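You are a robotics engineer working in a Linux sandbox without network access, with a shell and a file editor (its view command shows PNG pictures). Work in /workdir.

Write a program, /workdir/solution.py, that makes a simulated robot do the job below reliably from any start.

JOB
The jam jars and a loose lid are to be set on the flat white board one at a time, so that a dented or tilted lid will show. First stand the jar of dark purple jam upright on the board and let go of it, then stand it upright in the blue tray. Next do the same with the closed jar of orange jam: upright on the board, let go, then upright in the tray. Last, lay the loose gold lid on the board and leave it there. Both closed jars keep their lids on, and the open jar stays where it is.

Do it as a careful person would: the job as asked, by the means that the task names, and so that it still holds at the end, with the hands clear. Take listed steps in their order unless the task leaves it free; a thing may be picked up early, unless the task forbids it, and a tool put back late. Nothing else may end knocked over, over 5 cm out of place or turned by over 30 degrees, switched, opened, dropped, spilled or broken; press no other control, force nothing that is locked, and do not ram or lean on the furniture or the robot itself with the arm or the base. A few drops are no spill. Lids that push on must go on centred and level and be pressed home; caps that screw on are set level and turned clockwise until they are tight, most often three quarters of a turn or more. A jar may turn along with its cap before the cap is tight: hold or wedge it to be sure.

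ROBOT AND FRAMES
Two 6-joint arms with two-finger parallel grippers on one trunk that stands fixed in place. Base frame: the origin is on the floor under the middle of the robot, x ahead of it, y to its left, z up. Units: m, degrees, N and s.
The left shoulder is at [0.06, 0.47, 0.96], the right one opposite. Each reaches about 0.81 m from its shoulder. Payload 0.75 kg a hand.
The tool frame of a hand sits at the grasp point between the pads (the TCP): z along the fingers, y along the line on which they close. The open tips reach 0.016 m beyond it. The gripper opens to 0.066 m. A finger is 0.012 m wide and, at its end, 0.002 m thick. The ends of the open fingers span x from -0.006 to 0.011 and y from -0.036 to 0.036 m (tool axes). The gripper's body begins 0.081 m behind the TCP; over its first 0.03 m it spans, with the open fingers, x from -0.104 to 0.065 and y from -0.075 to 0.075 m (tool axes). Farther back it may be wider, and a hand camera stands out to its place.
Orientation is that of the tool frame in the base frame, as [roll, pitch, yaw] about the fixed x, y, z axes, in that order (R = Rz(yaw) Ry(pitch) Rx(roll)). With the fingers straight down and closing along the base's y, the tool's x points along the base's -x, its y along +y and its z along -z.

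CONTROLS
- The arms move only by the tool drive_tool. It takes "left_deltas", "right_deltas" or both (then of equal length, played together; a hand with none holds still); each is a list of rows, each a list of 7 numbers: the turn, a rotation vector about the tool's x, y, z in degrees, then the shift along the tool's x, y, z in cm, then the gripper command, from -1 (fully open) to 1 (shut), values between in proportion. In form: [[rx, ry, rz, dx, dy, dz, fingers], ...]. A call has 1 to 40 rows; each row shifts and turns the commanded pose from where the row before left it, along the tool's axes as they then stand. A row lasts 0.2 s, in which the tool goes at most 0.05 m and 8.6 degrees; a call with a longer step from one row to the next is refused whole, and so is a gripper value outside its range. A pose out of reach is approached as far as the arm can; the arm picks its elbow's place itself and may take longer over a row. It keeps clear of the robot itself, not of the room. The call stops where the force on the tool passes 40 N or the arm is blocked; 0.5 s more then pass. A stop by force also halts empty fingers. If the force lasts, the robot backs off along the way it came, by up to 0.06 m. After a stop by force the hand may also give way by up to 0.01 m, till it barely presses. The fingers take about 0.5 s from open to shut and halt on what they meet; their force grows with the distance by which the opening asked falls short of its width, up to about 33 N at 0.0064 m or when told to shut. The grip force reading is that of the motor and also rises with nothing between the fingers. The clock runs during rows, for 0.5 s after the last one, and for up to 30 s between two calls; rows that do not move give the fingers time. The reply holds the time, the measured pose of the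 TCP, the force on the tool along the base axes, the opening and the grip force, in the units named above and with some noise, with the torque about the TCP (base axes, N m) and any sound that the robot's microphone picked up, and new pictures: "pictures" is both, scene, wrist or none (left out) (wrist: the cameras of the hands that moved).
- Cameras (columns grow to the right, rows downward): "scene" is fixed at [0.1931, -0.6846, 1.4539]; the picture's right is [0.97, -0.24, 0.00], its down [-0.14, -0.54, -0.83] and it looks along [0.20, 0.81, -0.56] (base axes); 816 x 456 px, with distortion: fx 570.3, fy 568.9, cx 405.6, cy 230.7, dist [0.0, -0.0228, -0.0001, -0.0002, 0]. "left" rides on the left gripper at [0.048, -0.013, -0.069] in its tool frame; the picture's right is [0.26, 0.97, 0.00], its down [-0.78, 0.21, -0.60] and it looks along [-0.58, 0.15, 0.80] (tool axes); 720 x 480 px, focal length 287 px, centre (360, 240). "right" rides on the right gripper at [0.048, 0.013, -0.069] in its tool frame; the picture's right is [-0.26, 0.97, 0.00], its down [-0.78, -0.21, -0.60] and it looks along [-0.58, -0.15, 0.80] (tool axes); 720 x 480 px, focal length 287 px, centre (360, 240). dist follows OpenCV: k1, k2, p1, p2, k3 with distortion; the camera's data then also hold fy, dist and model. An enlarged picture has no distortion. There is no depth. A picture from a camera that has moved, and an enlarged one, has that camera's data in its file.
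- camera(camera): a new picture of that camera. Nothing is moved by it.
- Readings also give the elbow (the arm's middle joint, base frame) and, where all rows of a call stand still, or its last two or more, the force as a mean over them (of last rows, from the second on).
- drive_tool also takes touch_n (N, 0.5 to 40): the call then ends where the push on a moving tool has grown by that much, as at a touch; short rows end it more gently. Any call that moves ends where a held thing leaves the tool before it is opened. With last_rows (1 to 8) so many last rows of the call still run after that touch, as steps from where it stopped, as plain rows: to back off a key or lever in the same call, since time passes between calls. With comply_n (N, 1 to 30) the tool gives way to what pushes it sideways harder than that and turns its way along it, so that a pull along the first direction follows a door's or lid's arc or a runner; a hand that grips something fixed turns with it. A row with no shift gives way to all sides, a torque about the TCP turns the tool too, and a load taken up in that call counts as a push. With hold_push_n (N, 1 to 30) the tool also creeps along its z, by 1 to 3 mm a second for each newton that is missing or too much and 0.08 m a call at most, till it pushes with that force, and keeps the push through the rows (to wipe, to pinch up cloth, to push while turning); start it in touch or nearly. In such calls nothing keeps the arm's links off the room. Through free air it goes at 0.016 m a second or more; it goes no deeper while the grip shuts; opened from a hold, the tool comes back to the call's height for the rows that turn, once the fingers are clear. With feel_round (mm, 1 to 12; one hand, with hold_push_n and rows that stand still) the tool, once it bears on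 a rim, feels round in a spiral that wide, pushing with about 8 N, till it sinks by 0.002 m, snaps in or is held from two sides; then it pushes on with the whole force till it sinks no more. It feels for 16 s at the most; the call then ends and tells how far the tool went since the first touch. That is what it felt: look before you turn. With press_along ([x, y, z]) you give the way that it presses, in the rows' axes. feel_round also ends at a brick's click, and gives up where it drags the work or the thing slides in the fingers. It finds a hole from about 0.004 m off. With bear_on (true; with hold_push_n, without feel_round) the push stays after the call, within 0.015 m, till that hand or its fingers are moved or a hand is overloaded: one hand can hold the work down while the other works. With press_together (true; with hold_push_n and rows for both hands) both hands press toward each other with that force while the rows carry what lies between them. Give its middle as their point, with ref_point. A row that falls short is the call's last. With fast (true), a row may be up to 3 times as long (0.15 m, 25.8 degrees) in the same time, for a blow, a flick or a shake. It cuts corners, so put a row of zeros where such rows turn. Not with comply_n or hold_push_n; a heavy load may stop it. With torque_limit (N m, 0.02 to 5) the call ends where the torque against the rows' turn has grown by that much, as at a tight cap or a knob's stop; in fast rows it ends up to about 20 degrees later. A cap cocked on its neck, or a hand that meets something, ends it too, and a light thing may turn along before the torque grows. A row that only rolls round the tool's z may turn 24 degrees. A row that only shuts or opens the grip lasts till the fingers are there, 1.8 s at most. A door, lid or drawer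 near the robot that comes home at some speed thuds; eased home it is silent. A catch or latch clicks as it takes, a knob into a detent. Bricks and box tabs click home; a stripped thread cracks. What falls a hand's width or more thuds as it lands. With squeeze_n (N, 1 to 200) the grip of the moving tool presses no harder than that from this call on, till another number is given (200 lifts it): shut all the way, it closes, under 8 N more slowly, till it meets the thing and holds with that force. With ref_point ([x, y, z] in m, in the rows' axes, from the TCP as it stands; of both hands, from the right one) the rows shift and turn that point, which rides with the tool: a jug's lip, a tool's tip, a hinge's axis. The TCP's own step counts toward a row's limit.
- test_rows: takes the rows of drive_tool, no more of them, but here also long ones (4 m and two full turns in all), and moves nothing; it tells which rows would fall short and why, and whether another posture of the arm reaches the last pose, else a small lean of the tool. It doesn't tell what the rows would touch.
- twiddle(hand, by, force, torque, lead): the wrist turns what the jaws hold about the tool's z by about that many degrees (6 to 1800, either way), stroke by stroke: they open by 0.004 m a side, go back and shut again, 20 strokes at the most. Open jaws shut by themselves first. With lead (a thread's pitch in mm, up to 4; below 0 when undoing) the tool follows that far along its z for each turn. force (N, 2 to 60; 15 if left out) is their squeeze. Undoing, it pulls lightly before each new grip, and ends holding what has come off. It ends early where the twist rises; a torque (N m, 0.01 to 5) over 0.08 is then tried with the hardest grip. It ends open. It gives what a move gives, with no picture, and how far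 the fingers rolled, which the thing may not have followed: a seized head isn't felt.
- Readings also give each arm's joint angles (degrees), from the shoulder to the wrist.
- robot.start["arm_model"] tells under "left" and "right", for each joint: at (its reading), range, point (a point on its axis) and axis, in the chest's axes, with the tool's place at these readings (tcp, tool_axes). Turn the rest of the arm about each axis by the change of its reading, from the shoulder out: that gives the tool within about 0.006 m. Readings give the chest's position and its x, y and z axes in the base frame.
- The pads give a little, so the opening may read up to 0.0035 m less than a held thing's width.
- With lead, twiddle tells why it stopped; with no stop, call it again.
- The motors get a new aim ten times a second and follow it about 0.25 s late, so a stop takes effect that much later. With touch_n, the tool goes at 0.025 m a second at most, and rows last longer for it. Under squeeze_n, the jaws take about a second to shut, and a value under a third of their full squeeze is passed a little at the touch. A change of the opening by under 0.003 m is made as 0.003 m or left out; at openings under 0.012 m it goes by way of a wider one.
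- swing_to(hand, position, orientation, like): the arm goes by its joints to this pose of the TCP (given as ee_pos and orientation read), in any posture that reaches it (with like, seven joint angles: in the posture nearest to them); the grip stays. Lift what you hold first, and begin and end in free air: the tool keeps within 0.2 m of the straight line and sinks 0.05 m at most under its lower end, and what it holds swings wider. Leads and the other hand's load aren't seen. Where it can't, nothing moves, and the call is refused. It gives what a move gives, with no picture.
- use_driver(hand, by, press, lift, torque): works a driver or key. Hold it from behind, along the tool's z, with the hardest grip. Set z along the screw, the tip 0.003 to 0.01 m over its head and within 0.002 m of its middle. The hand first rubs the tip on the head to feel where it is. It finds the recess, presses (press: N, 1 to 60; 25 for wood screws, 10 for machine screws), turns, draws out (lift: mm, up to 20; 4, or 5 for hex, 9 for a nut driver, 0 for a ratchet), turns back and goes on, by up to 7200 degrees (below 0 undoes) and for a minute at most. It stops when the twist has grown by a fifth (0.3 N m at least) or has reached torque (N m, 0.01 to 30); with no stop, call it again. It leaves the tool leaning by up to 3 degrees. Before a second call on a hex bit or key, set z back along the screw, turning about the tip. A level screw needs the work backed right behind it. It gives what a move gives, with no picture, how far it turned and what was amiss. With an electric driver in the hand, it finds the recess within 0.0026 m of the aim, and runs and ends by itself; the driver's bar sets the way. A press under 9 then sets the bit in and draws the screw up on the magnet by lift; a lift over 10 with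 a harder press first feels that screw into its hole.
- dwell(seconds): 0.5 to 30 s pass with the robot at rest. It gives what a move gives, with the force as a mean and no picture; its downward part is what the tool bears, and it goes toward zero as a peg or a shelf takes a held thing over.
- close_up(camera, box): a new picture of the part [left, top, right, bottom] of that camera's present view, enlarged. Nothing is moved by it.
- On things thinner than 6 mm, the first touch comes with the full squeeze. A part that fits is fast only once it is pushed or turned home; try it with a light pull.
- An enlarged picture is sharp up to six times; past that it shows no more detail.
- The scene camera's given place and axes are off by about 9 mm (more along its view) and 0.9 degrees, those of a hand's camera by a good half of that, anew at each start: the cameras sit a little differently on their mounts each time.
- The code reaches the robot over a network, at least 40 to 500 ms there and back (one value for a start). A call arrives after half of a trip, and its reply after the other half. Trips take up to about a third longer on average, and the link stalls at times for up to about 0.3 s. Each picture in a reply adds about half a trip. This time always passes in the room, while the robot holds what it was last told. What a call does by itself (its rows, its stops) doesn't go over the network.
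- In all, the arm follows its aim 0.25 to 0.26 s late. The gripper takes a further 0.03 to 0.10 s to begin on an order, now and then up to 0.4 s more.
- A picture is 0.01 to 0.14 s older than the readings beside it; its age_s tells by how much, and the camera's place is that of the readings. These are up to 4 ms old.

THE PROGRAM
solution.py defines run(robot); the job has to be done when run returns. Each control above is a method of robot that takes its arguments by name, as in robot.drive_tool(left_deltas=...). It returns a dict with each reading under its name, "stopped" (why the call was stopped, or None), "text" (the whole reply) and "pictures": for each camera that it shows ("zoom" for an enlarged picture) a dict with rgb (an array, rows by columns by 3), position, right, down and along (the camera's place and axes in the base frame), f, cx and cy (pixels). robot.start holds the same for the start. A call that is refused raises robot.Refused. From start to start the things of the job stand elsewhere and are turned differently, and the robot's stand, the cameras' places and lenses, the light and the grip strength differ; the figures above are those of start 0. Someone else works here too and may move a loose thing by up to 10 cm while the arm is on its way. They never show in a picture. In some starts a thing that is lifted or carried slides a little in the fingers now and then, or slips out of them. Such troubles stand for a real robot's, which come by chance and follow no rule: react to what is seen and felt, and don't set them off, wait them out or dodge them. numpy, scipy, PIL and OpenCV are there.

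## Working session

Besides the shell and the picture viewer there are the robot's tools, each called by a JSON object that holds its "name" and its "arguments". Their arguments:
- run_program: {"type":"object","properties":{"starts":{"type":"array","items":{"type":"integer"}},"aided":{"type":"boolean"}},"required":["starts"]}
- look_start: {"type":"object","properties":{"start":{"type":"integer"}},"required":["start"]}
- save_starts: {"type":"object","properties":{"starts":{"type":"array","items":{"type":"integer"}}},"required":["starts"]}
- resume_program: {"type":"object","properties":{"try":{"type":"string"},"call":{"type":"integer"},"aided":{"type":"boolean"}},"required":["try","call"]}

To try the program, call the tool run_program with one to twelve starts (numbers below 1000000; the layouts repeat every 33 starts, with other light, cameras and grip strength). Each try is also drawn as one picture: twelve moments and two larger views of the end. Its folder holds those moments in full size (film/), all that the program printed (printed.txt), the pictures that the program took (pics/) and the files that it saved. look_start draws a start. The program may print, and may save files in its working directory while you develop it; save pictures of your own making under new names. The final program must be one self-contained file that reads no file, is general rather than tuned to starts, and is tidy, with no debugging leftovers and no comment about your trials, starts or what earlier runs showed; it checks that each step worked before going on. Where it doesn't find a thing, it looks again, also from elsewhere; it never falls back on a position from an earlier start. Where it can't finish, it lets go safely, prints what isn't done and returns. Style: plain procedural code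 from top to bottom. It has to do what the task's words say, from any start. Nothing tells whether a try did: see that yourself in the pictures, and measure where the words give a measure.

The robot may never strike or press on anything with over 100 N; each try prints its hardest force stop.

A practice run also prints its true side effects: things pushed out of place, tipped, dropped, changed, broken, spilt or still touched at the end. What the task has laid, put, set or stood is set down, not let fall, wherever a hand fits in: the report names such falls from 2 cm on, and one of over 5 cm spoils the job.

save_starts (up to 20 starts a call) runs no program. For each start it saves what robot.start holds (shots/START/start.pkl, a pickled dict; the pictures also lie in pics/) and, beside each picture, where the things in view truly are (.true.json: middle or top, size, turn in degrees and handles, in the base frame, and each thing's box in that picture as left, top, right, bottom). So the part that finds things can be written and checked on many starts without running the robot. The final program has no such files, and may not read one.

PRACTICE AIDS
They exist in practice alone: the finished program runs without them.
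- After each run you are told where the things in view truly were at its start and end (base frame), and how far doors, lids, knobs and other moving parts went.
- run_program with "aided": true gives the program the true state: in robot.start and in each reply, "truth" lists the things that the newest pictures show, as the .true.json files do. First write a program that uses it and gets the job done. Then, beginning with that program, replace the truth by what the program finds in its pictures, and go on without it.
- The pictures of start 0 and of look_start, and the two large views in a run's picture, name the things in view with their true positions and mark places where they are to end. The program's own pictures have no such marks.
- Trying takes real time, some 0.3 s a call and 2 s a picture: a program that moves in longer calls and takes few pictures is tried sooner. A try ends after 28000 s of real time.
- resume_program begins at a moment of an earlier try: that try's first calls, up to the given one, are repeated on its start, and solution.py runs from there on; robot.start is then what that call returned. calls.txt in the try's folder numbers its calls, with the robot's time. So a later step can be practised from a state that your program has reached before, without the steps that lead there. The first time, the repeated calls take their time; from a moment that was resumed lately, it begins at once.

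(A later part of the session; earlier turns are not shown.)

View /workdir/m0.png

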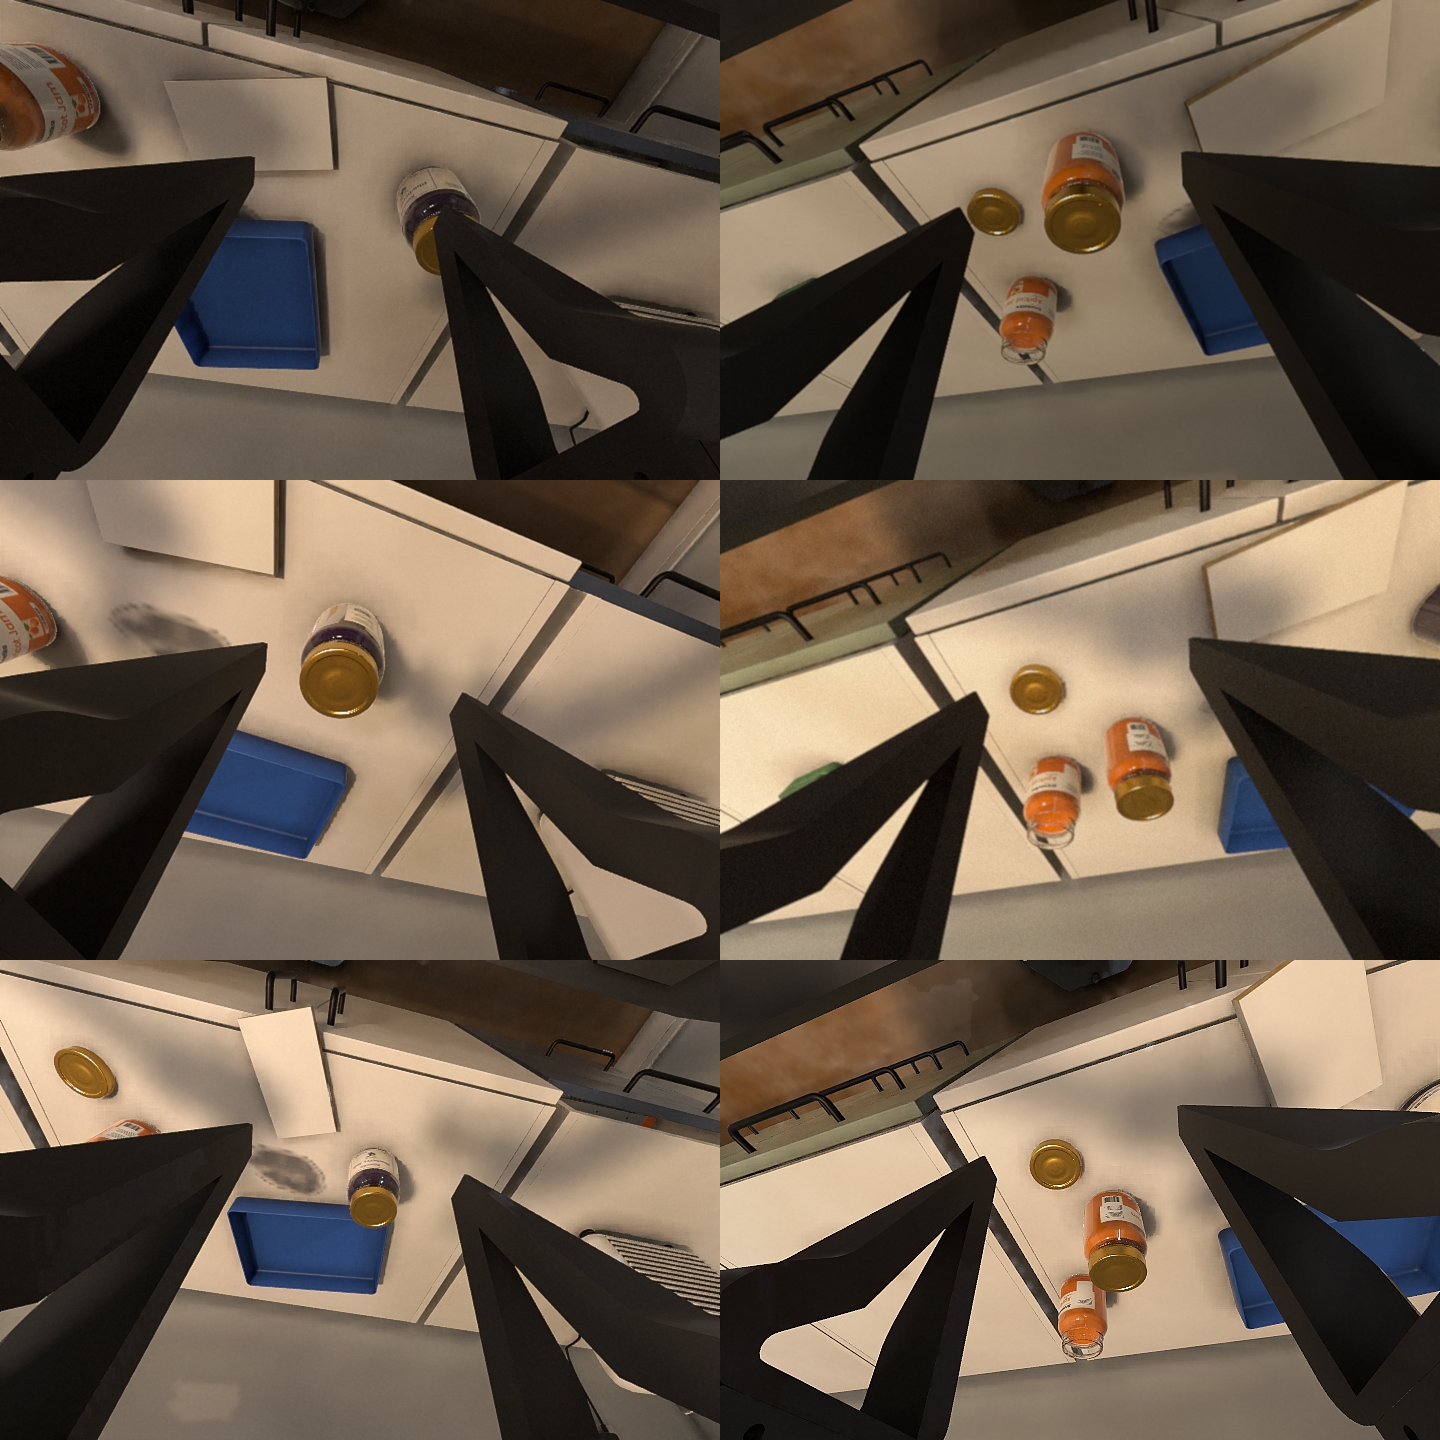

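```bash
cd /workdir; mkdir -p dev; cat > dev/explib.py <<'E'
import numpy as np, pickle, cv2, time
from scipy.spatial.transform import Rotation as Rot
SH={'left':np.array([0.06,0.47,0.96]),'right':np.array([0.06,-0.47,0.96])}
LOG=[]
S={}
def pose(r,h):
    return np.array(r[h+'_ee_pos'],float),Rot.from_euler('xyz',r[h+'_orientation'],degrees=True).as_matrix()
def ori(az,tilt):
    return Rot.from_euler('z',az,degrees=True).as_matrix()@Rot.from_euler('y',-tilt,degrees=True).as_matrix()@np.diag([-1.,1,-1])
def radial(h,p):
    d=np.array(p)[:2]-SH[h][:2]; return np.degrees(np.arctan2(d[1],d[0]))
def rows_between(p0,R0,p1,R1,g,step=0.03,astep=7):
    rv=Rot.from_matrix(R0.T@R1).as_rotvec()
    n=int(max(1,np.ceil(np.linalg.norm(p1-p0)/step),np.ceil(np.degrees(np.linalg.norm(rv))/astep)))
    rows=[];R=R0
    for i in range(n):
        rows.append([*map(float,np.degrees(rv)/n),*map(float,R.T@(p1-p0)/n*100),g]); R=R@Rot.from_rotvec(rv/n).as_matrix()
    return rows
def note(r,tag):
    S['r']=dict(S.get('r',{}),**{k:v for k,v in r.items()})
    LOG.append((tag,r))
def go(robot,h,p,R,g=-1,step=0.03,tag='',**kw):
    p=np.array(p,float)
    p0,R0=pose(S['r'],h)
    r=robot.drive_tool(**{h+'_deltas':rows_between(p0,R0,p,R,g,step)},**kw)
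    note(r,tag)
    p1,R1=pose(S['r'],h)
    print(tag,h,'t',r['time_s'],'want',np.round(p,4),'err mm',np.round((p1-p)*1000,1),'rot',np.round(np.degrees(Rot.from_matrix(R1@R.T).as_rotvec()),1),'F',r[h+'_force'],'gap',r[h+'_finger_gap'],r[h+'_grasp_force'],r['stopped'])
    return r
def snap(robot,c,tag=''):
    r=robot.camera(camera=c); LOG.append((tag,r)); return r
def dump():
    pickle.dump(LOG,open('log.pkl','wb'))
def truth(r):
    return r.get('truth')
E
cat > dev/e1.py <<'E'
def run(robot):
    note(robot.start,'start')
    print(robot.start['truth'])
    r=go(robot,'right',[0.30,-0.35,1.15],ori(25,0),tag='park')
    print(r['text']); print(r.keys())
    go(robot,'left',[0.30,0.2,1.15],ori(-45,0),tag='a')
    go(robot,'left',[0.30,0.2,1.15],ori(-45,0),tag='a2')
    r=go(robot,'left',[0.30,0.2,1.15],ori(-45,0),tag='a3')
    r=snap(robot,'left','a'); print(r['text']); print(r.keys())
    for i in range(3):
        r=robot.drive_tool(left_deltas=[[0,0,0,0,0,0,-1]]); note(r,'z'); print('zero',r['time_s'],r['left_ee_pos'],r['left_orientation'])
    for i in range(8):
        r=robot.drive_tool(left_deltas=[[0,0,0,0,0.1,0,-1]]); note(r,'z'); print('+1mm y',r['time_s'],r['left_ee_pos'],r['left_orientation'],r['left_force'])
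    for i in range(8):
        r=robot.drive_tool(left_deltas=[[0,0,0,0,-0.1,0,-1]]); note(r,'z'); print('-1mm y',r['time_s'],r['left_ee_pos'],r['left_orientation'],r['left_force'])
    for g in (0,1,-1):
        r=robot.drive_tool(left_deltas=[[0,0,0,0,0,0,g]]); note(r,'g'); print(r['left_finger_gap'],r['left_grasp_force'])
        snap(robot,'left','g%d'%g)
    for tilt,z in((0,1.10),(20,1.08),(40,1.05)):
        for p in ([0.3,0.1],[0.4,0.1],[0.35,-0.02]):
            go(robot,'left',[*p,z],ori(radial('left',p),tilt),tag='v')
            go(robot,'left',[*p,z],ori(radial('left',p),tilt),tag='v2')
            snap(robot,'left','v')
    snap(robot,'scene','s')
    r=robot.close_up(camera='scene',box=[440,270,640,440]); LOG.append(('zoom',r))
    r=robot.test_rows(left_deltas=[[0,0,0,0,0,30,-1]]); print(r)
    dump()
E
cat dev/explib.py dev/e1.py > solution.py
```

```text
(no output)
```

{"name": "run_program", "arguments": {"starts": [0], "aided": true}}

```text
start 0: the program ran to its end; ended at 47 s after 60 calls; force stops 0; side effects: none; picture: runs/002_start0/film.png
truly, at the start (base frame, m): blueberry jam jar middle [0.32, 0.224, 0.891], turned -178.0 degrees; melamine offcut middle [0.38, 0.05, 0.847], turned 90.0 degrees; hardware kit tray middle [0.575, 0.097, 0.859], turned 159.0 degrees; apricot jam jar middle [0.483, -0.132, 0.891], turned -18.0 degrees; lid middle [0.39, -0.22, 0.847], turned 90.0 degrees; lid middle [0.32, 0.224, 0.939], turned -179.0 degrees; lid middle [0.483, -0.132, 0.939], turned -18.0 degrees; apricot jam jar middle [0.557, -0.255, 0.891], turned 164.0 degrees
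truly, at the end (base frame, m): blueberry jam jar middle [0.32, 0.224, 0.891], turned -178.0 degrees; melamine offcut middle [0.38, 0.05, 0.847], turned 90.0 degrees; hardware kit tray middle [0.575, 0.097, 0.859], turned 159.0 degrees; apricot jam jar middle [0.483, -0.132, 0.891], turned -18.0 degrees; lid middle [0.39, -0.22, 0.847], turned 90.0 degrees; lid middle [0.483, -0.132, 0.939], turned -18.0 degrees; lid middle [0.32, 0.224, 0.939], turned -179.0 degrees; apricot jam jar middle [0.557, -0.255, 0.891], turned 164.0 degrees; cleaning sponge middle [0.46, -0.57, 0.856]
[7.8, -12.6, 11.5] gap 0.066 0.0 None
v left t 40.9 want [0.3  0.1  1.05] err mm [-0.3 -3.6 -6.2] rot [ 0.9  0.7 -0.4] F [7.9, -13.7, 4.5] gap 0.066 0.1 None
v2 left t 41.6 want [0.3  0.1  1.05] err mm [-1.1  0.8 -0.2] rot [-0.5 -0.1  0. ] F [7.9, -14.4, 3.2] gap 0.066 0.1 None
v left t 43.2 want [0.4  0.1  1.05] err mm [-3.   5.4  9. ] rot [-0.7 -0.6  0.1] F [-10.8, 11.6, -7.0] gap 0.066 0.1 None
v2 left t 44.0 want [0.4  0.1  1.05] err mm [ 1.5  0.9 -0.4] rot [-0.   0.2  0.1] F [-10.2, 12.6, -7.9] gap 0.066 0.1 None
v left t 45.7 want [ 0.35 -0.02  1.05] err mm [ 1.7  0.3 -0.1] rot [-0.  -0.1  0.5] F [-9.2, 17.2, -6.9] gap 0.066 0.0 None
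v2 left t 46.7 want [ 0.35 -0.02  1.05] err mm [ 0.  -0.9 -0.3] rot [0.3 0.  0.1] F [-6.6, 12.5, -4.5] gap 0.066 0.0 None
{'stopped': None, 'text': 'left hand would fall short: row 1 (row 1: joint 2 at its end (1 is at the shoulder); short by 0.056 m and 0.0 degrees; no clear posture reaches the last pose from here)', 'left hand would fall short': 'row 1 (row 1: joint 2 at its end (1 is at the shoulder); short by 0.056 m and 0.0 degrees; no clear posture reaches the last pose from here)', 'truth': [{'name': 'blueberry jam jar', 'centre': [0.32, 0.224, 0.891], 'size': [0.072, 0.072, 0.103], 'yaw': -178.0, 'tilt': 0, 'foot_top_z': [0.839, 0.942]}, {'name': 'melamine offcut', 'centre': [0.38, 0.05, 0.847], 'size': [0.144, 0.083, 0.016], 'yaw': 90.0, 'tilt': 0, 'foot_top_z': [0.839, 0.855]}, {'name': 'hardware kit tray', 'centre': [0.575, 0.097, 0.859], 'size': [0.2, 0.26, 0.04], 'yaw': 159.0, 'tilt': 0, 'foot_top_z': [0.839, 0.879]}, {'name': 'apricot jam jar', 'centre': [0.483, -0.132, 0.891], 'size': [0.072, 0.072, 0.103], 'yaw': -18.0, 'tilt': 0, 'foot_top_z': [0.839, 0.942]}, {'name': 'lid', 'centre': [0.39, -0.22, 0.847], 'size': [0.061, 0.061, 0.014], 'yaw': 90.0, 'tilt': 0, 'foot_top_z': [0.84, 0.854]}, {'name': 'lid', 'centre': [0.483, -0.132, 0.939], 'size': [0.061, 0.061, 0.014], 'yaw': -18.0, 'tilt': 0, 'foot_top_z': [0.932, 0.946]}, {'name': 'lid', 'centre': [0.32, 0.224, 0.939], 'size': [0.061, 0.061, 0.014], 'yaw': -179.0, 'tilt': 0, 'foot_top_z': [0.932, 0.946]}, {'name': 'apricot jam jar', 'centre': [0.557, -0.255, 0.891], 'size': [0.072, 0.072, 0.103], 'yaw': 164.0, 'tilt': 0, 'foot_top_z': [0.839, 0.942]}, {'name': 'cleaning sponge', 'centre': [0.46, -0.57, 0.856], 'corners': [[0.423, -0.531, 0.843], [0.438, -0.619, 0.843], [0.497, -0.609, 0.843], [0.482,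 -0.521, 0.856]], 'top_z': 0.871}], 'pictures': {}}
```

```bash
cd /workdir; ls runs/002_start0 runs/002_start0/pics | head -60; cut -c1-260 runs/002_start0/printed.txt | sed -n 2,100p | head -90; sed -n 1,12p runs/002_start0/calls.txt | cut -c1-200
```

```text
runs/002_start0:
calls.txt
film
film.png
log.pkl
pics
printed.txt
solution.py

runs/002_start0/pics:
000_left.json
000_left.png
000_right.json
000_right.png
000_scene.json
000_scene.png
006_left.json
006_left.png
030_left.json
030_left.png
032_left.json
032_left.png
034_left.json
034_left.png
038_left.json
038_left.png
041_left.json
041_left.png
044_left.json
044_left.png
048_left.json
048_left.png
051_left.json
051_left.png
055_left.json
055_left.png
058_left.json
058_left.png
061_left.json
061_left.png
065_left.json
065_left.png
066_scene.json
066_scene.png
067_zoom.json
067_zoom.png
park right t 2.2 want [ 0.3  -0.35  1.15] err mm [ 3.   1.3 -2.9] rot [ 0.4  0.5 -0.1] F [10.5, 6.3, 8.4] gap 0.066 0.0 None
time_s: 2.2
left_ee_pos: [0.3228, 0.1464, 1.063]
left_orientation: [179.3, -0.4, -180.0]
left_force: [-2.7, 4.4, -3.4]
left_moment: [-0.28, -0.07, 0.0]
left_finger_gap: 0.066
left_grasp_force: 0.1
left_joint angles: [51.0, 12.0, 0.0, 73.9, -0.1, 95.0, 50.9]
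left_elbow: [0.1362, 0.376, 1.2409]
right_ee_pos: [0.303, -0.3487, 1.1471]
right_orientation: [179.4, -0.3, -155.1]
right_force: [10.5, 6.3, 8.4]
right_moment: [0.09, -0.43, -0.09]
right_finger_gap: 0.066
right_grasp_force: 0.0
right_joint angles: [26.1, -14.2, 0.0, 88.4, 0.6, 106.1, 1.3]
right_elbow: [0.0459, -0.4769, 1.265]
right joints allow a turn about the tool's z of: [170.0, -170.0]
chest position: [0.0, -0.0, 0.9602]
chest axes: [[1.0, 0.0, 0.0], [0.0, 1.0, 0.0], [0.0, 0.0, 1.0]]
dict_keys(['stopped', 'text', 'time_s', 'left_ee_pos', 'left_orientation', 'left_force', 'left_moment', 'left_finger_gap', 'left_grasp_force', 'left_joint angles', 'left_elbow', 'right_ee_pos', 'right_orientation', 'right_force', 'right_moment', 'right_finger_
a left t 4.2 want [0.3  0.2  1.15] err mm [ 1.5 -2.9 -9.6] rot [0.8 0.8 0. ] F [-1.0, 1.8, -10.6] gap 0.066 0.0 None
a2 left t 5.0 want [0.3  0.2  1.15] err mm [ 0.   0.2 -0.2] rot [ 0.   0.1 -0.1] F [-1.4, 0.9, -10.4] gap 0.066 0.0 None
a3 left t 5.8 want [0.3  0.2  1.15] err mm [-0.1  0.3  0.3] rot [ 0.   0.1 -0.1] F [0.0, 1.2, -9.2] gap 0.066 0.1 None
taken
dict_keys(['stopped', 'text', 'taken', 'truth', 'pictures'])
zero 6.7 [0.2999, 0.2001, 1.1508] [-179.9, 0.0, 134.9]
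zero 7.5 [0.2999, 0.2001, 1.1511] [-179.9, 0.1, 134.9]
zero 8.3 [0.2998, 0.2002, 1.1513] [-179.9, 0.1, 134.9]
+1mm y 9.1 [0.3001, 0.2005, 1.1516] [-179.9, 0.1, 134.9] [-1.8, 0.5, -9.3]
+1mm y 10.1 [0.3004, 0.2012, 1.1521] [-179.9, 0.1, 134.9] [-0.7, -0.2, -8.0]
+1mm y 10.9 [0.3013, 0.2019, 1.1523] [-179.9, 0.2, 134.9] [1.9, -3.3, -3.7]
+1mm y 11.7 [0.3026, 0.2032, 1.1525] [-179.9, 0.2, 135.0] [4.1, -5.1, -1.6]
+1mm y 12.5 [0.3031, 0.204, 1.1527] [-179.9, 0.3, 135.0] [0.7, -0.9, -6.0]
+1mm y 13.3 [0.3036, 0.2043, 1.1529] [-179.9, 0.3, 135.0] [3.5, -5.4, 0.4]
+1mm y 14.1 [0.3044, 0.205, 1.1532] [-179.9, 0.3, 135.0] [3.0, -4.6, -0.9]
+1mm y 14.9 [0.305, 0.2056, 1.1533] [-179.9, 0.3, 134.9] [2.5, -3.9, -0.8]
-1mm y 15.7 [0.305, 0.2056, 1.1535] [-179.9, 0.4, 135.0] [4.0, -4.6, -1.1]
-1mm y 16.5 [0.3049, 0.2057, 1.1537] [-179.9, 0.4, 134.9] [1.0, -0.3, -5.5]
-1mm y 17.2 [0.3039, 0.2051, 1.1538] [-179.9, 0.4, 134.9] [2.4, -2.2, -4.6]
-1mm y 18.1 [0.3038, 0.2051, 1.154] [-179.9, 0.5, 134.9] [1.8, -2.0, -4.1]
-1mm y 18.9 [0.3028, 0.204, 1.1544] [-179.9, 0.5, 134.9] [2.8, -2.9, -2.6]
-1mm y 19.6 [0.3023, 0.2032, 1.1545] [-179.9, 0.5, 134.9] [1.4, 0.1, -4.4]
-1mm y 20.4 [0.3016, 0.2028, 1.1547] [-179.9, 0.6, 134.9] [0.4, 1.2, -5.9]
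-1mm y 21.2 [0.3008, 0.2022, 1.1549] [-179.9, 0.6, 134.9] [0.0, 3.1, -7.1]
0.0329 0.1
0.0 26.0
0.066 0.1
v left t 26.7 want [0.3 0.1 1.1] err mm [-2.5  4.7  7.5] rot [-0.4 -0.5  0.7] F [-10.7, 17.6, -11.7] gap 0.066 0.1 None
v2 left t 27.5 want [0.3 0.1 1.1] err mm [ 0.  -0.5  0.1] rot [ 0.1 -0.2 -0.1] F [-11.6, 17.3, -10.9] gap 0.066 0.1 None
v left t 29.0 want [0.4 0.1 1.1] err mm [-5.2 -3.5 -3.4] rot [ 0.2  0.5 -1.2] F [1.2, -1.4, 2.1] gap 0.066 0.1 None
v2 left t 29.8 want [0.4 0.1 1.1] err mm [ 0.5 -2.  -6.7] rot [0.2 0.4 0. ] F [6.5, -7.2, 2.9] gap 0.066 0.0 None
v left t 30.7 want [ 0.35 -0.02  1.1 ] err mm [ 50.7 117.9  -7.7] rot [ 0.3  0.5 12. ] F [7.5, -7.4, 3.0] gap 0.066 0.0 None
v2 left t 31.6 want [ 0.35 -0.02  1.1 ] err mm [ 48.7 117.4  -2.8] rot [-0.2 -0.1 11.9] F [-0.9, 2.2, -0.8] gap 0.066 0.0 None
v left t 33.4 want [0.3  0.1  1.08] err mm [ 1.8 -0.4 -6.6] rot [0.8 0.5 0. ] F [10.3, -14.1, 7.6] gap 0.066 0.1 None
v2 left t 34.2 want [0.3  0.1  1.08] err mm [-1.2 -0.9 -1.9] rot [ 0.1 -0.1 -0. ] F [6.1, -9.2, 1.3] gap 0.066 0.0 None
v left t 35.8 want [0.4  0.1  1.08] err mm [-4.7  2.7 12.5] rot [-1.4 -0.7 -0.3] F [-12.7, 14.9, -11.6] gap 0.066 0.0 None
v2 left t 36.6 want [0.4  0.1  1.08] err mm [ 0.3 -0.2  0. ] rot [-0.2  0.1 -0. ] F [-12.9, 13.5, -9.8] gap 0.066 0.0 None
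v left t 38.3 want [ 0.35 -0.02  1.08] err mm [ 4.1  2.1 -1.7] rot [ 0.6 -0.1  0.4] F [-15.5, 25.4, -14.5] gap 0.066 0.1 None
v2 left t 39.1 want [ 0.35 -0.02  1.08] err mm [ 0.8 -2.6 -1.7] rot [ 0.1 -0.2 -0.1] F [7.8, -12.6, 11.5] gap 0.066 0.0 None
v left t 40.9 want [0.3  0.1  1.05] err mm [-0.3 -3.6 -6.2] rot [ 0.9  0.7 -0.4] F [7.9, -13.7, 4.5] gap 0.066 0.1 None
v2 left t 41.6 want [0.3  0.1  1.05] err mm [-1.1  0.8 -0.2] rot [-0.5 -0.1  0. ] F [7.9, -14.4, 3.2] gap 0.066 0.1 None
v left t 43.2 want [0.4  0.1  1.05] err mm [-3.   5.4  9. ] rot [-0.7 -0.6  0.1] F [-10.8, 11.6, -7.0] gap 0.066 0.1 None
v2 left t 44.0 want [0.4  0.1  1.05] err mm [ 1.5  0.9 -0.4] rot [-0.   0.2  0.1] F [-10.2, 12.6, -7.9] gap 0.066 0.1 None
v left t 45.7 want [ 0.35 -0.02  1.05] err mm [ 1.7  0.3 -0.1] rot [-0.  -0.1  0.5] F [-9.2, 17.2, -6.9] gap 0.066 0.0 None
v2 left t 46.7 want [ 0.35 -0.02  1.05] err mm [ 0.  -0.9 -0.3] rot [0.3 0.  0.1] F [-6.6, 12.5, -4.5] gap 0.066 0.0 None
{'stopped': None, 'text': 'left hand would fall short: row 1 (row 1: joint 2 at its end (1 is at the shoulder); short by 0.056 m and 0.0 degrees; no clear posture reaches the last pose from here)', 'left hand would fall short': 'row 1 (row 1: joint 2 at its en
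1 2.2 s drive_tool
2 4.2 s drive_tool
3 5.0 s drive_tool
4 5.8 s drive_tool
5 5.9 s camera
6 6.7 s drive_tool
7 7.5 s drive_tool
8 8.3 s drive_tool
9 9.1 s drive_tool
10 10.1 s drive_tool
11 10.9 s drive_tool
12 11.7 s drive_tool
```

```bash
cd /workdir; cat > dev/mont.py <<'E'
import sys
from PIL import Image
# mont.py out cols scale files...
out,cols,sc=sys.argv[1],int(sys.argv[2]),float(sys.argv[3]); fs=sys.argv[4:]
ims=[Image.open(f).convert('RGB') for f in fs]
w=int(max(i.width for i in ims)*sc);h=int(max(i.height for i in ims)*sc)
W=Image.new('RGB',(w*cols,h*((len(ims)+cols-1)//cols)))
for k,i in enumerate(ims): W.paste(i.resize((int(i.width*sc),int(i.height*sc)),Image.LANCZOS),(w*(k%cols),h*(k//cols)))
W.save(out)
E
cd runs/002_start0/pics; python3 ../../../dev/mont.py /workdir/m0.png 2 1 030_left.png 032_left.png 038_left.png 048_left.png 058_left.png 067_zoom.png; cat 067_zoom.json
```

```text
{"position": [0.1931, -0.6846, 1.4539], "right": [0.9698, -0.2439, 0.0], "down": [-0.1357, -0.5396, -0.8309], "along": [0.2026, 0.8058, -0.5564], "f": 1510.1, "cx": 51.3, "cy": -104.4, "age_s": 0.051}
```

View /workdir/m0.png

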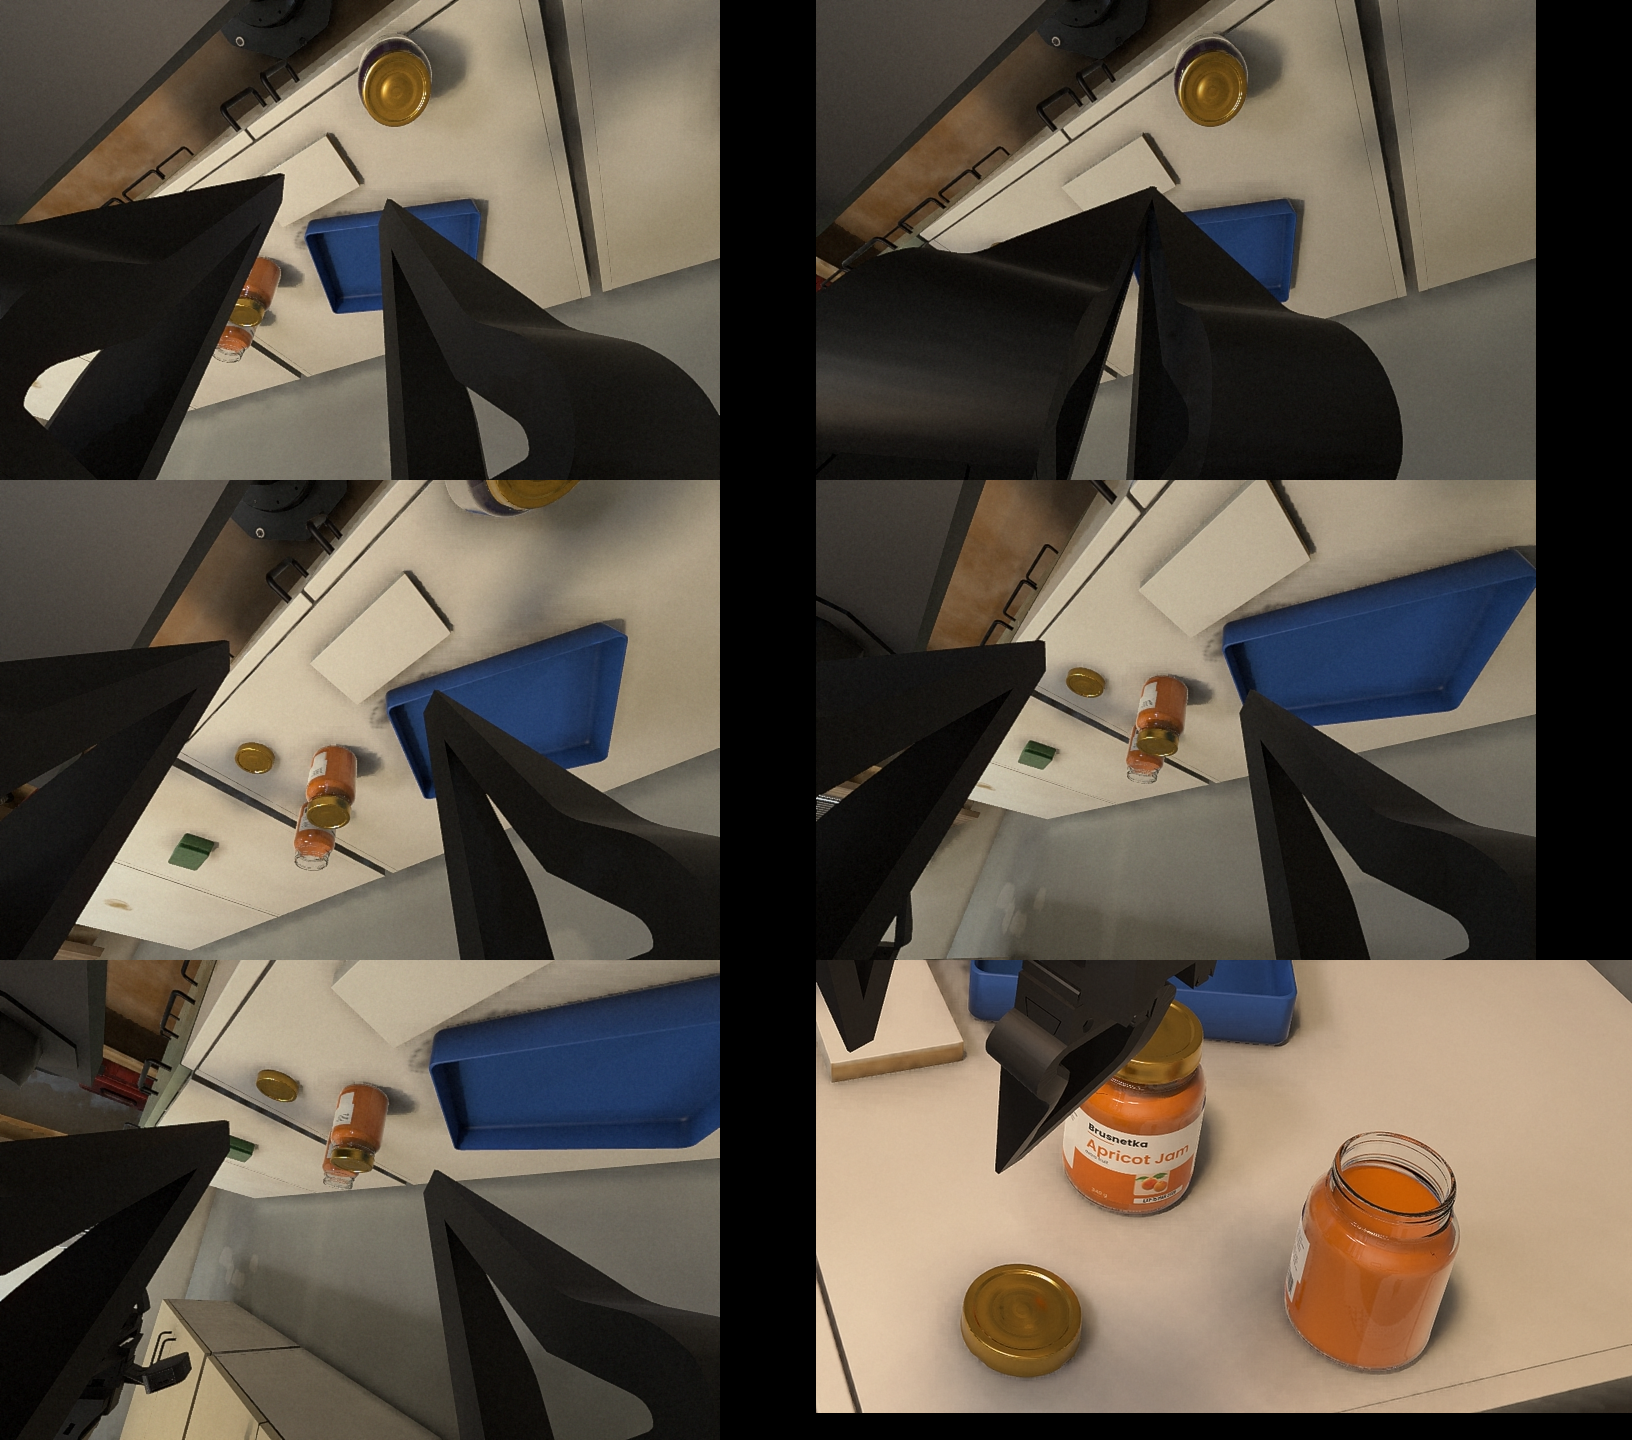

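```bash
cd /workdir; cat > dev/ov.py <<'E'
import numpy as np, cv2, pickle, json
from scipy.spatial.transform import Rotation as Rot
def camR(p): 
    M=np.array([p['right'],p['down'],p['along']],float); u,s,vt=np.linalg.svd(M); return u@vt
def proj(p,X,R=None,c=None):
    R=camR(p) if R is None else R; c=np.array(p['position']) if c is None else c
    q=(np.asarray(X)-c)@R.T; z=np.maximum(q[...,2],1e-3); x=q[...,0]/z;y=q[...,1]/z
    if 'dist' in p:
        k1,k2,p1,p2,k3=p['dist']; r2=x*x+y*y; d=1+k1*r2+k2*r2**2+k3*r2**3
        x,y=x*d+2*p1*x*y+p2*(r2+2*x*x),y*d+p1*(r2+2*y*y)+2*p2*x*y
    return np.stack([p['f']*x+p['cx'],p.get('fy',p['f'])*y+p['cy']],-1)
def rect(c,sx,sy,yaw,z):
    a=np.radians(yaw);u=np.array([np.cos(a),np.sin(a)]);v=np.array([-u[1],u[0]])
    return np.array([[*(np.array(c[:2])+u*i*sx/2+v*j*sy/2),z] for i,j in((1,1),(-1,1),(-1,-1),(1,-1))])
def circ(c,r,z,n=48):
    t=np.linspace(0,2*np.pi,n,endpoint=False); return np.stack([c[0]+r*np.cos(t),c[1]+r*np.sin(t),z+0*t],1)
def outlines(truth):
    L=[]
    for t in truth:
        if 'size' not in t: continue
        n=t['name'];c=t['centre'];z0,z1=t['foot_top_z']
        if n[:3] in('mel','har'): L.append(rect(c,*t['size'][:2],t['yaw'],z1))
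        elif n=='lid': L+= [circ(c,0.0305,z1),circ(c,0.0305,z0)]
        elif 'jar' in n: L.append(circ(c,0.036,z0))
    return L
def draw(p,L,R=None,c=None,col=(0,255,0),im=None):
    im=p['rgb'].copy() if im is None else im
    for X in L:
        u=proj(p,X,R,c)
        if np.abs(u).max()<5000: cv2.polylines(im,[np.round((u-0.5)*16).astype(np.int32)],True,col,1,cv2.LINE_AA,4)
    return im
def mont(ims,cols,out,sc=1):
    h=max(i.shape[0] for i in ims);w=max(i.shape[1] for i in ims)
    W=np.zeros((h*((len(ims)+cols-1)//cols),w*cols,3),np.uint8)
    for k,i in enumerate(ims):
        if i.ndim==2: i=np.dstack([i]*3)
        W[h*(k//cols):h*(k//cols)+i.shape[0],w*(k%cols):w*(k%cols)+i.shape[1]]=i
    if sc!=1: W=cv2.resize(W,None,fx=sc,fy=sc,interpolation=cv2.INTER_AREA if sc<1 else cv2.INTER_CUBIC)
    cv2.imwrite(out,W[...,::-1])
def start_truth(s):
    T={}
    for c in ['scene','left','right']:
        for t in json.load(open(f'/workdir/shots/{s}/pics/000_{c}.true.json'))['things']: T[(t['name'],tuple(t['centre']))]=t
    return list(T.values())
E
cat > dev/t.py <<'E'
import sys; sys.path.insert(0,'dev')
from ov import *
log=pickle.load(open('runs/002_start0/log.pkl','rb'))
L=outlines(log[0][1]['truth'])
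ims=[]
for tag,r in log:
    if tag in('v',) and r['pictures']:
        ims.append(draw(r['pictures']['left'],L)); tr=r['truth']
print(tr[0])
ims=[ims[i] for i in(0,3,5)]
for s in(1,4,7,9,12,15):
    d=pickle.load(open(f'shots/{s}/start.pkl','rb'))
    ims.append(draw(d['pictures']['left' if s%2 else 'right'],outlines(start_truth(s))))
mont(ims,3,'m0.png',0.8)
E
python3 dev/t.py
```

```text
{'name': 'blueberry jam jar', 'centre': [0.32, 0.224, 0.891], 'size': [0.072, 0.072, 0.103], 'yaw': -178.0, 'tilt': 0, 'foot_top_z': [0.839, 0.942]}
```

View /workdir/m0.png

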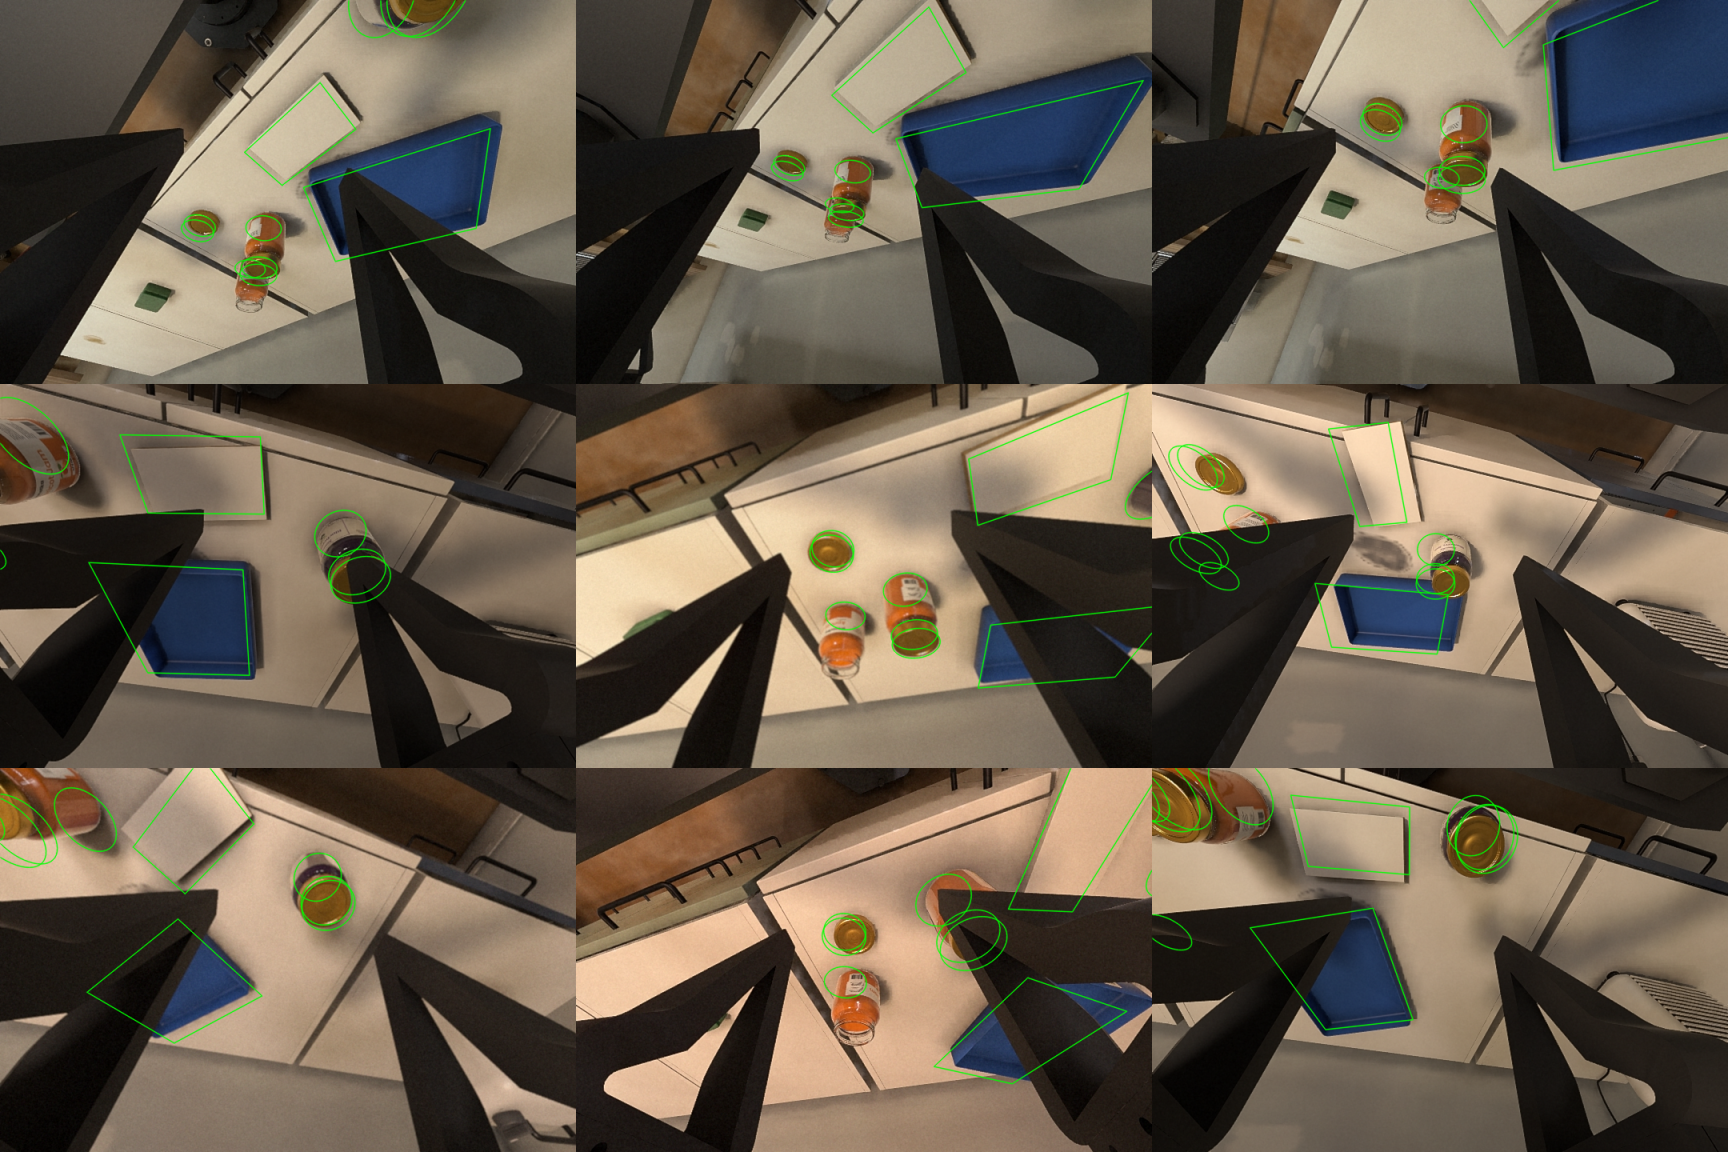

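```bash
cd /workdir
cat > dev/e2.py <<'E'
def find(T,name,pick):
    c=[t for t in T if t['name'].startswith(name) and 'size' in t]
    return np.array(pick(c)['centre'])
def view(robot,h,p,R,tag):
    go(robot,h,p,R,tag=tag,step=0.04); r=go(robot,h,p,R,tag=tag)
    s=robot.camera(camera=h); LOG.append(('pic',dict(tag=tag,hand=h,pic=s['pictures'][h],read={k:v for k,v in S['r'].items() if k not in('pictures','truth','text')},truth=s['truth'])))
def run(robot):
    note(robot.start,'start')
    T=robot.start['truth']
    P=find(T,'blue',lambda c:c[0]); B=find(T,'mel',lambda c:c[0]); Y=find(T,'hard',lambda c:c[0])
    L=find(T,'lid',lambda c:min(c,key=lambda t:t['centre'][2])); O=find(T,'lid',lambda c:min([t for t in c if t['centre'][2]>.9],key=lambda t:t['centre'][1]))
    for h in('left','right'):
        p,R=pose(S['r'],h); go(robot,h,[p[0],p[1],1.15],R,tag='up')
    park={'left':([0.26,0.36,1.17],ori(-30,0)),'right':([0.26,-0.30,1.17],ori(30,0))}
    for h in park: view(robot,h,*park[h],'park')
    for h,sg,things in(('left',1,[('P',P,0.939)]),('right',-1,[('O',O,0.939),('L',L,0.875)])):
        view(robot,h,[0.28,0.18*sg,1.2],ori(0,0),'s1')
        view(robot,h,[0.36,0.18*sg,1.2],ori(-20*sg,15),'s2')
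        view(robot,h,[0.36,0.14*sg,1.18],ori(-40*sg,30),'s3')
        for nm,X in(('B',B),('Y',Y)):
            az=radial(h,X);u=np.array([np.cos(np.radians(az)),np.sin(np.radians(az)),0])
            d=np.linalg.norm(X[:2]-SH[h][:2])
            if nm=='B':
                view(robot,h,np.array([*X[:2],1.06])-u*max(0.05,d-0.60),ori(az,20),'B1')
                view(robot,h,np.array([*X[:2],0.99])-u*0.06,ori(az,40),'B2')
            elif h=='left':
                view(robot,h,np.array([*X[:2],1.10])-u*0.14,ori(az,30),'Y1')
        for nm,X,z in things:
            az=radial(h,X);u=np.array([np.cos(np.radians(az)),np.sin(np.radians(az)),0])
            tilt=40 if nm!='L' else 25
            p=np.array([*X[:2],z]); p0,R0=pose(S['r'],h)
            go(robot,h,[p0[0],p0[1],1.06],R0,tag='up')
            go(robot,h,np.array([*X[:2],1.06])-u*0.06,ori(az,tilt),tag='over')
            if nm!='L':
                view(robot,h,p-u*0.08+[0,0,0.08],ori(az,tilt),nm+'1')
                view(robot,h,p-u*0.05+[0,0,0.03],ori(az,tilt),nm+'2')
                view(robot,h,p-u*0.01+[0,0,0.035],ori(az,tilt),nm+'3')
            else:
                view(robot,h,p-u*0.05+[0,0,0.08],ori(az,tilt),nm+'1')
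                view(robot,h,p-u*0.02+[0,0,0.015],ori(az,tilt),nm+'2')
            go(robot,h,np.array([*X[:2],1.08])-u*0.06,ori(az,tilt),tag='over')
        view(robot,h,*park[h],'park')
    s=robot.camera(camera='scene'); LOG.append(('pic',dict(tag='scene',hand='scene',pic=s['pictures']['scene'],truth=s['truth'])))
    dump()
E
cat dev/explib.py dev/e2.py > solution.py
```

```text
(no output)
```

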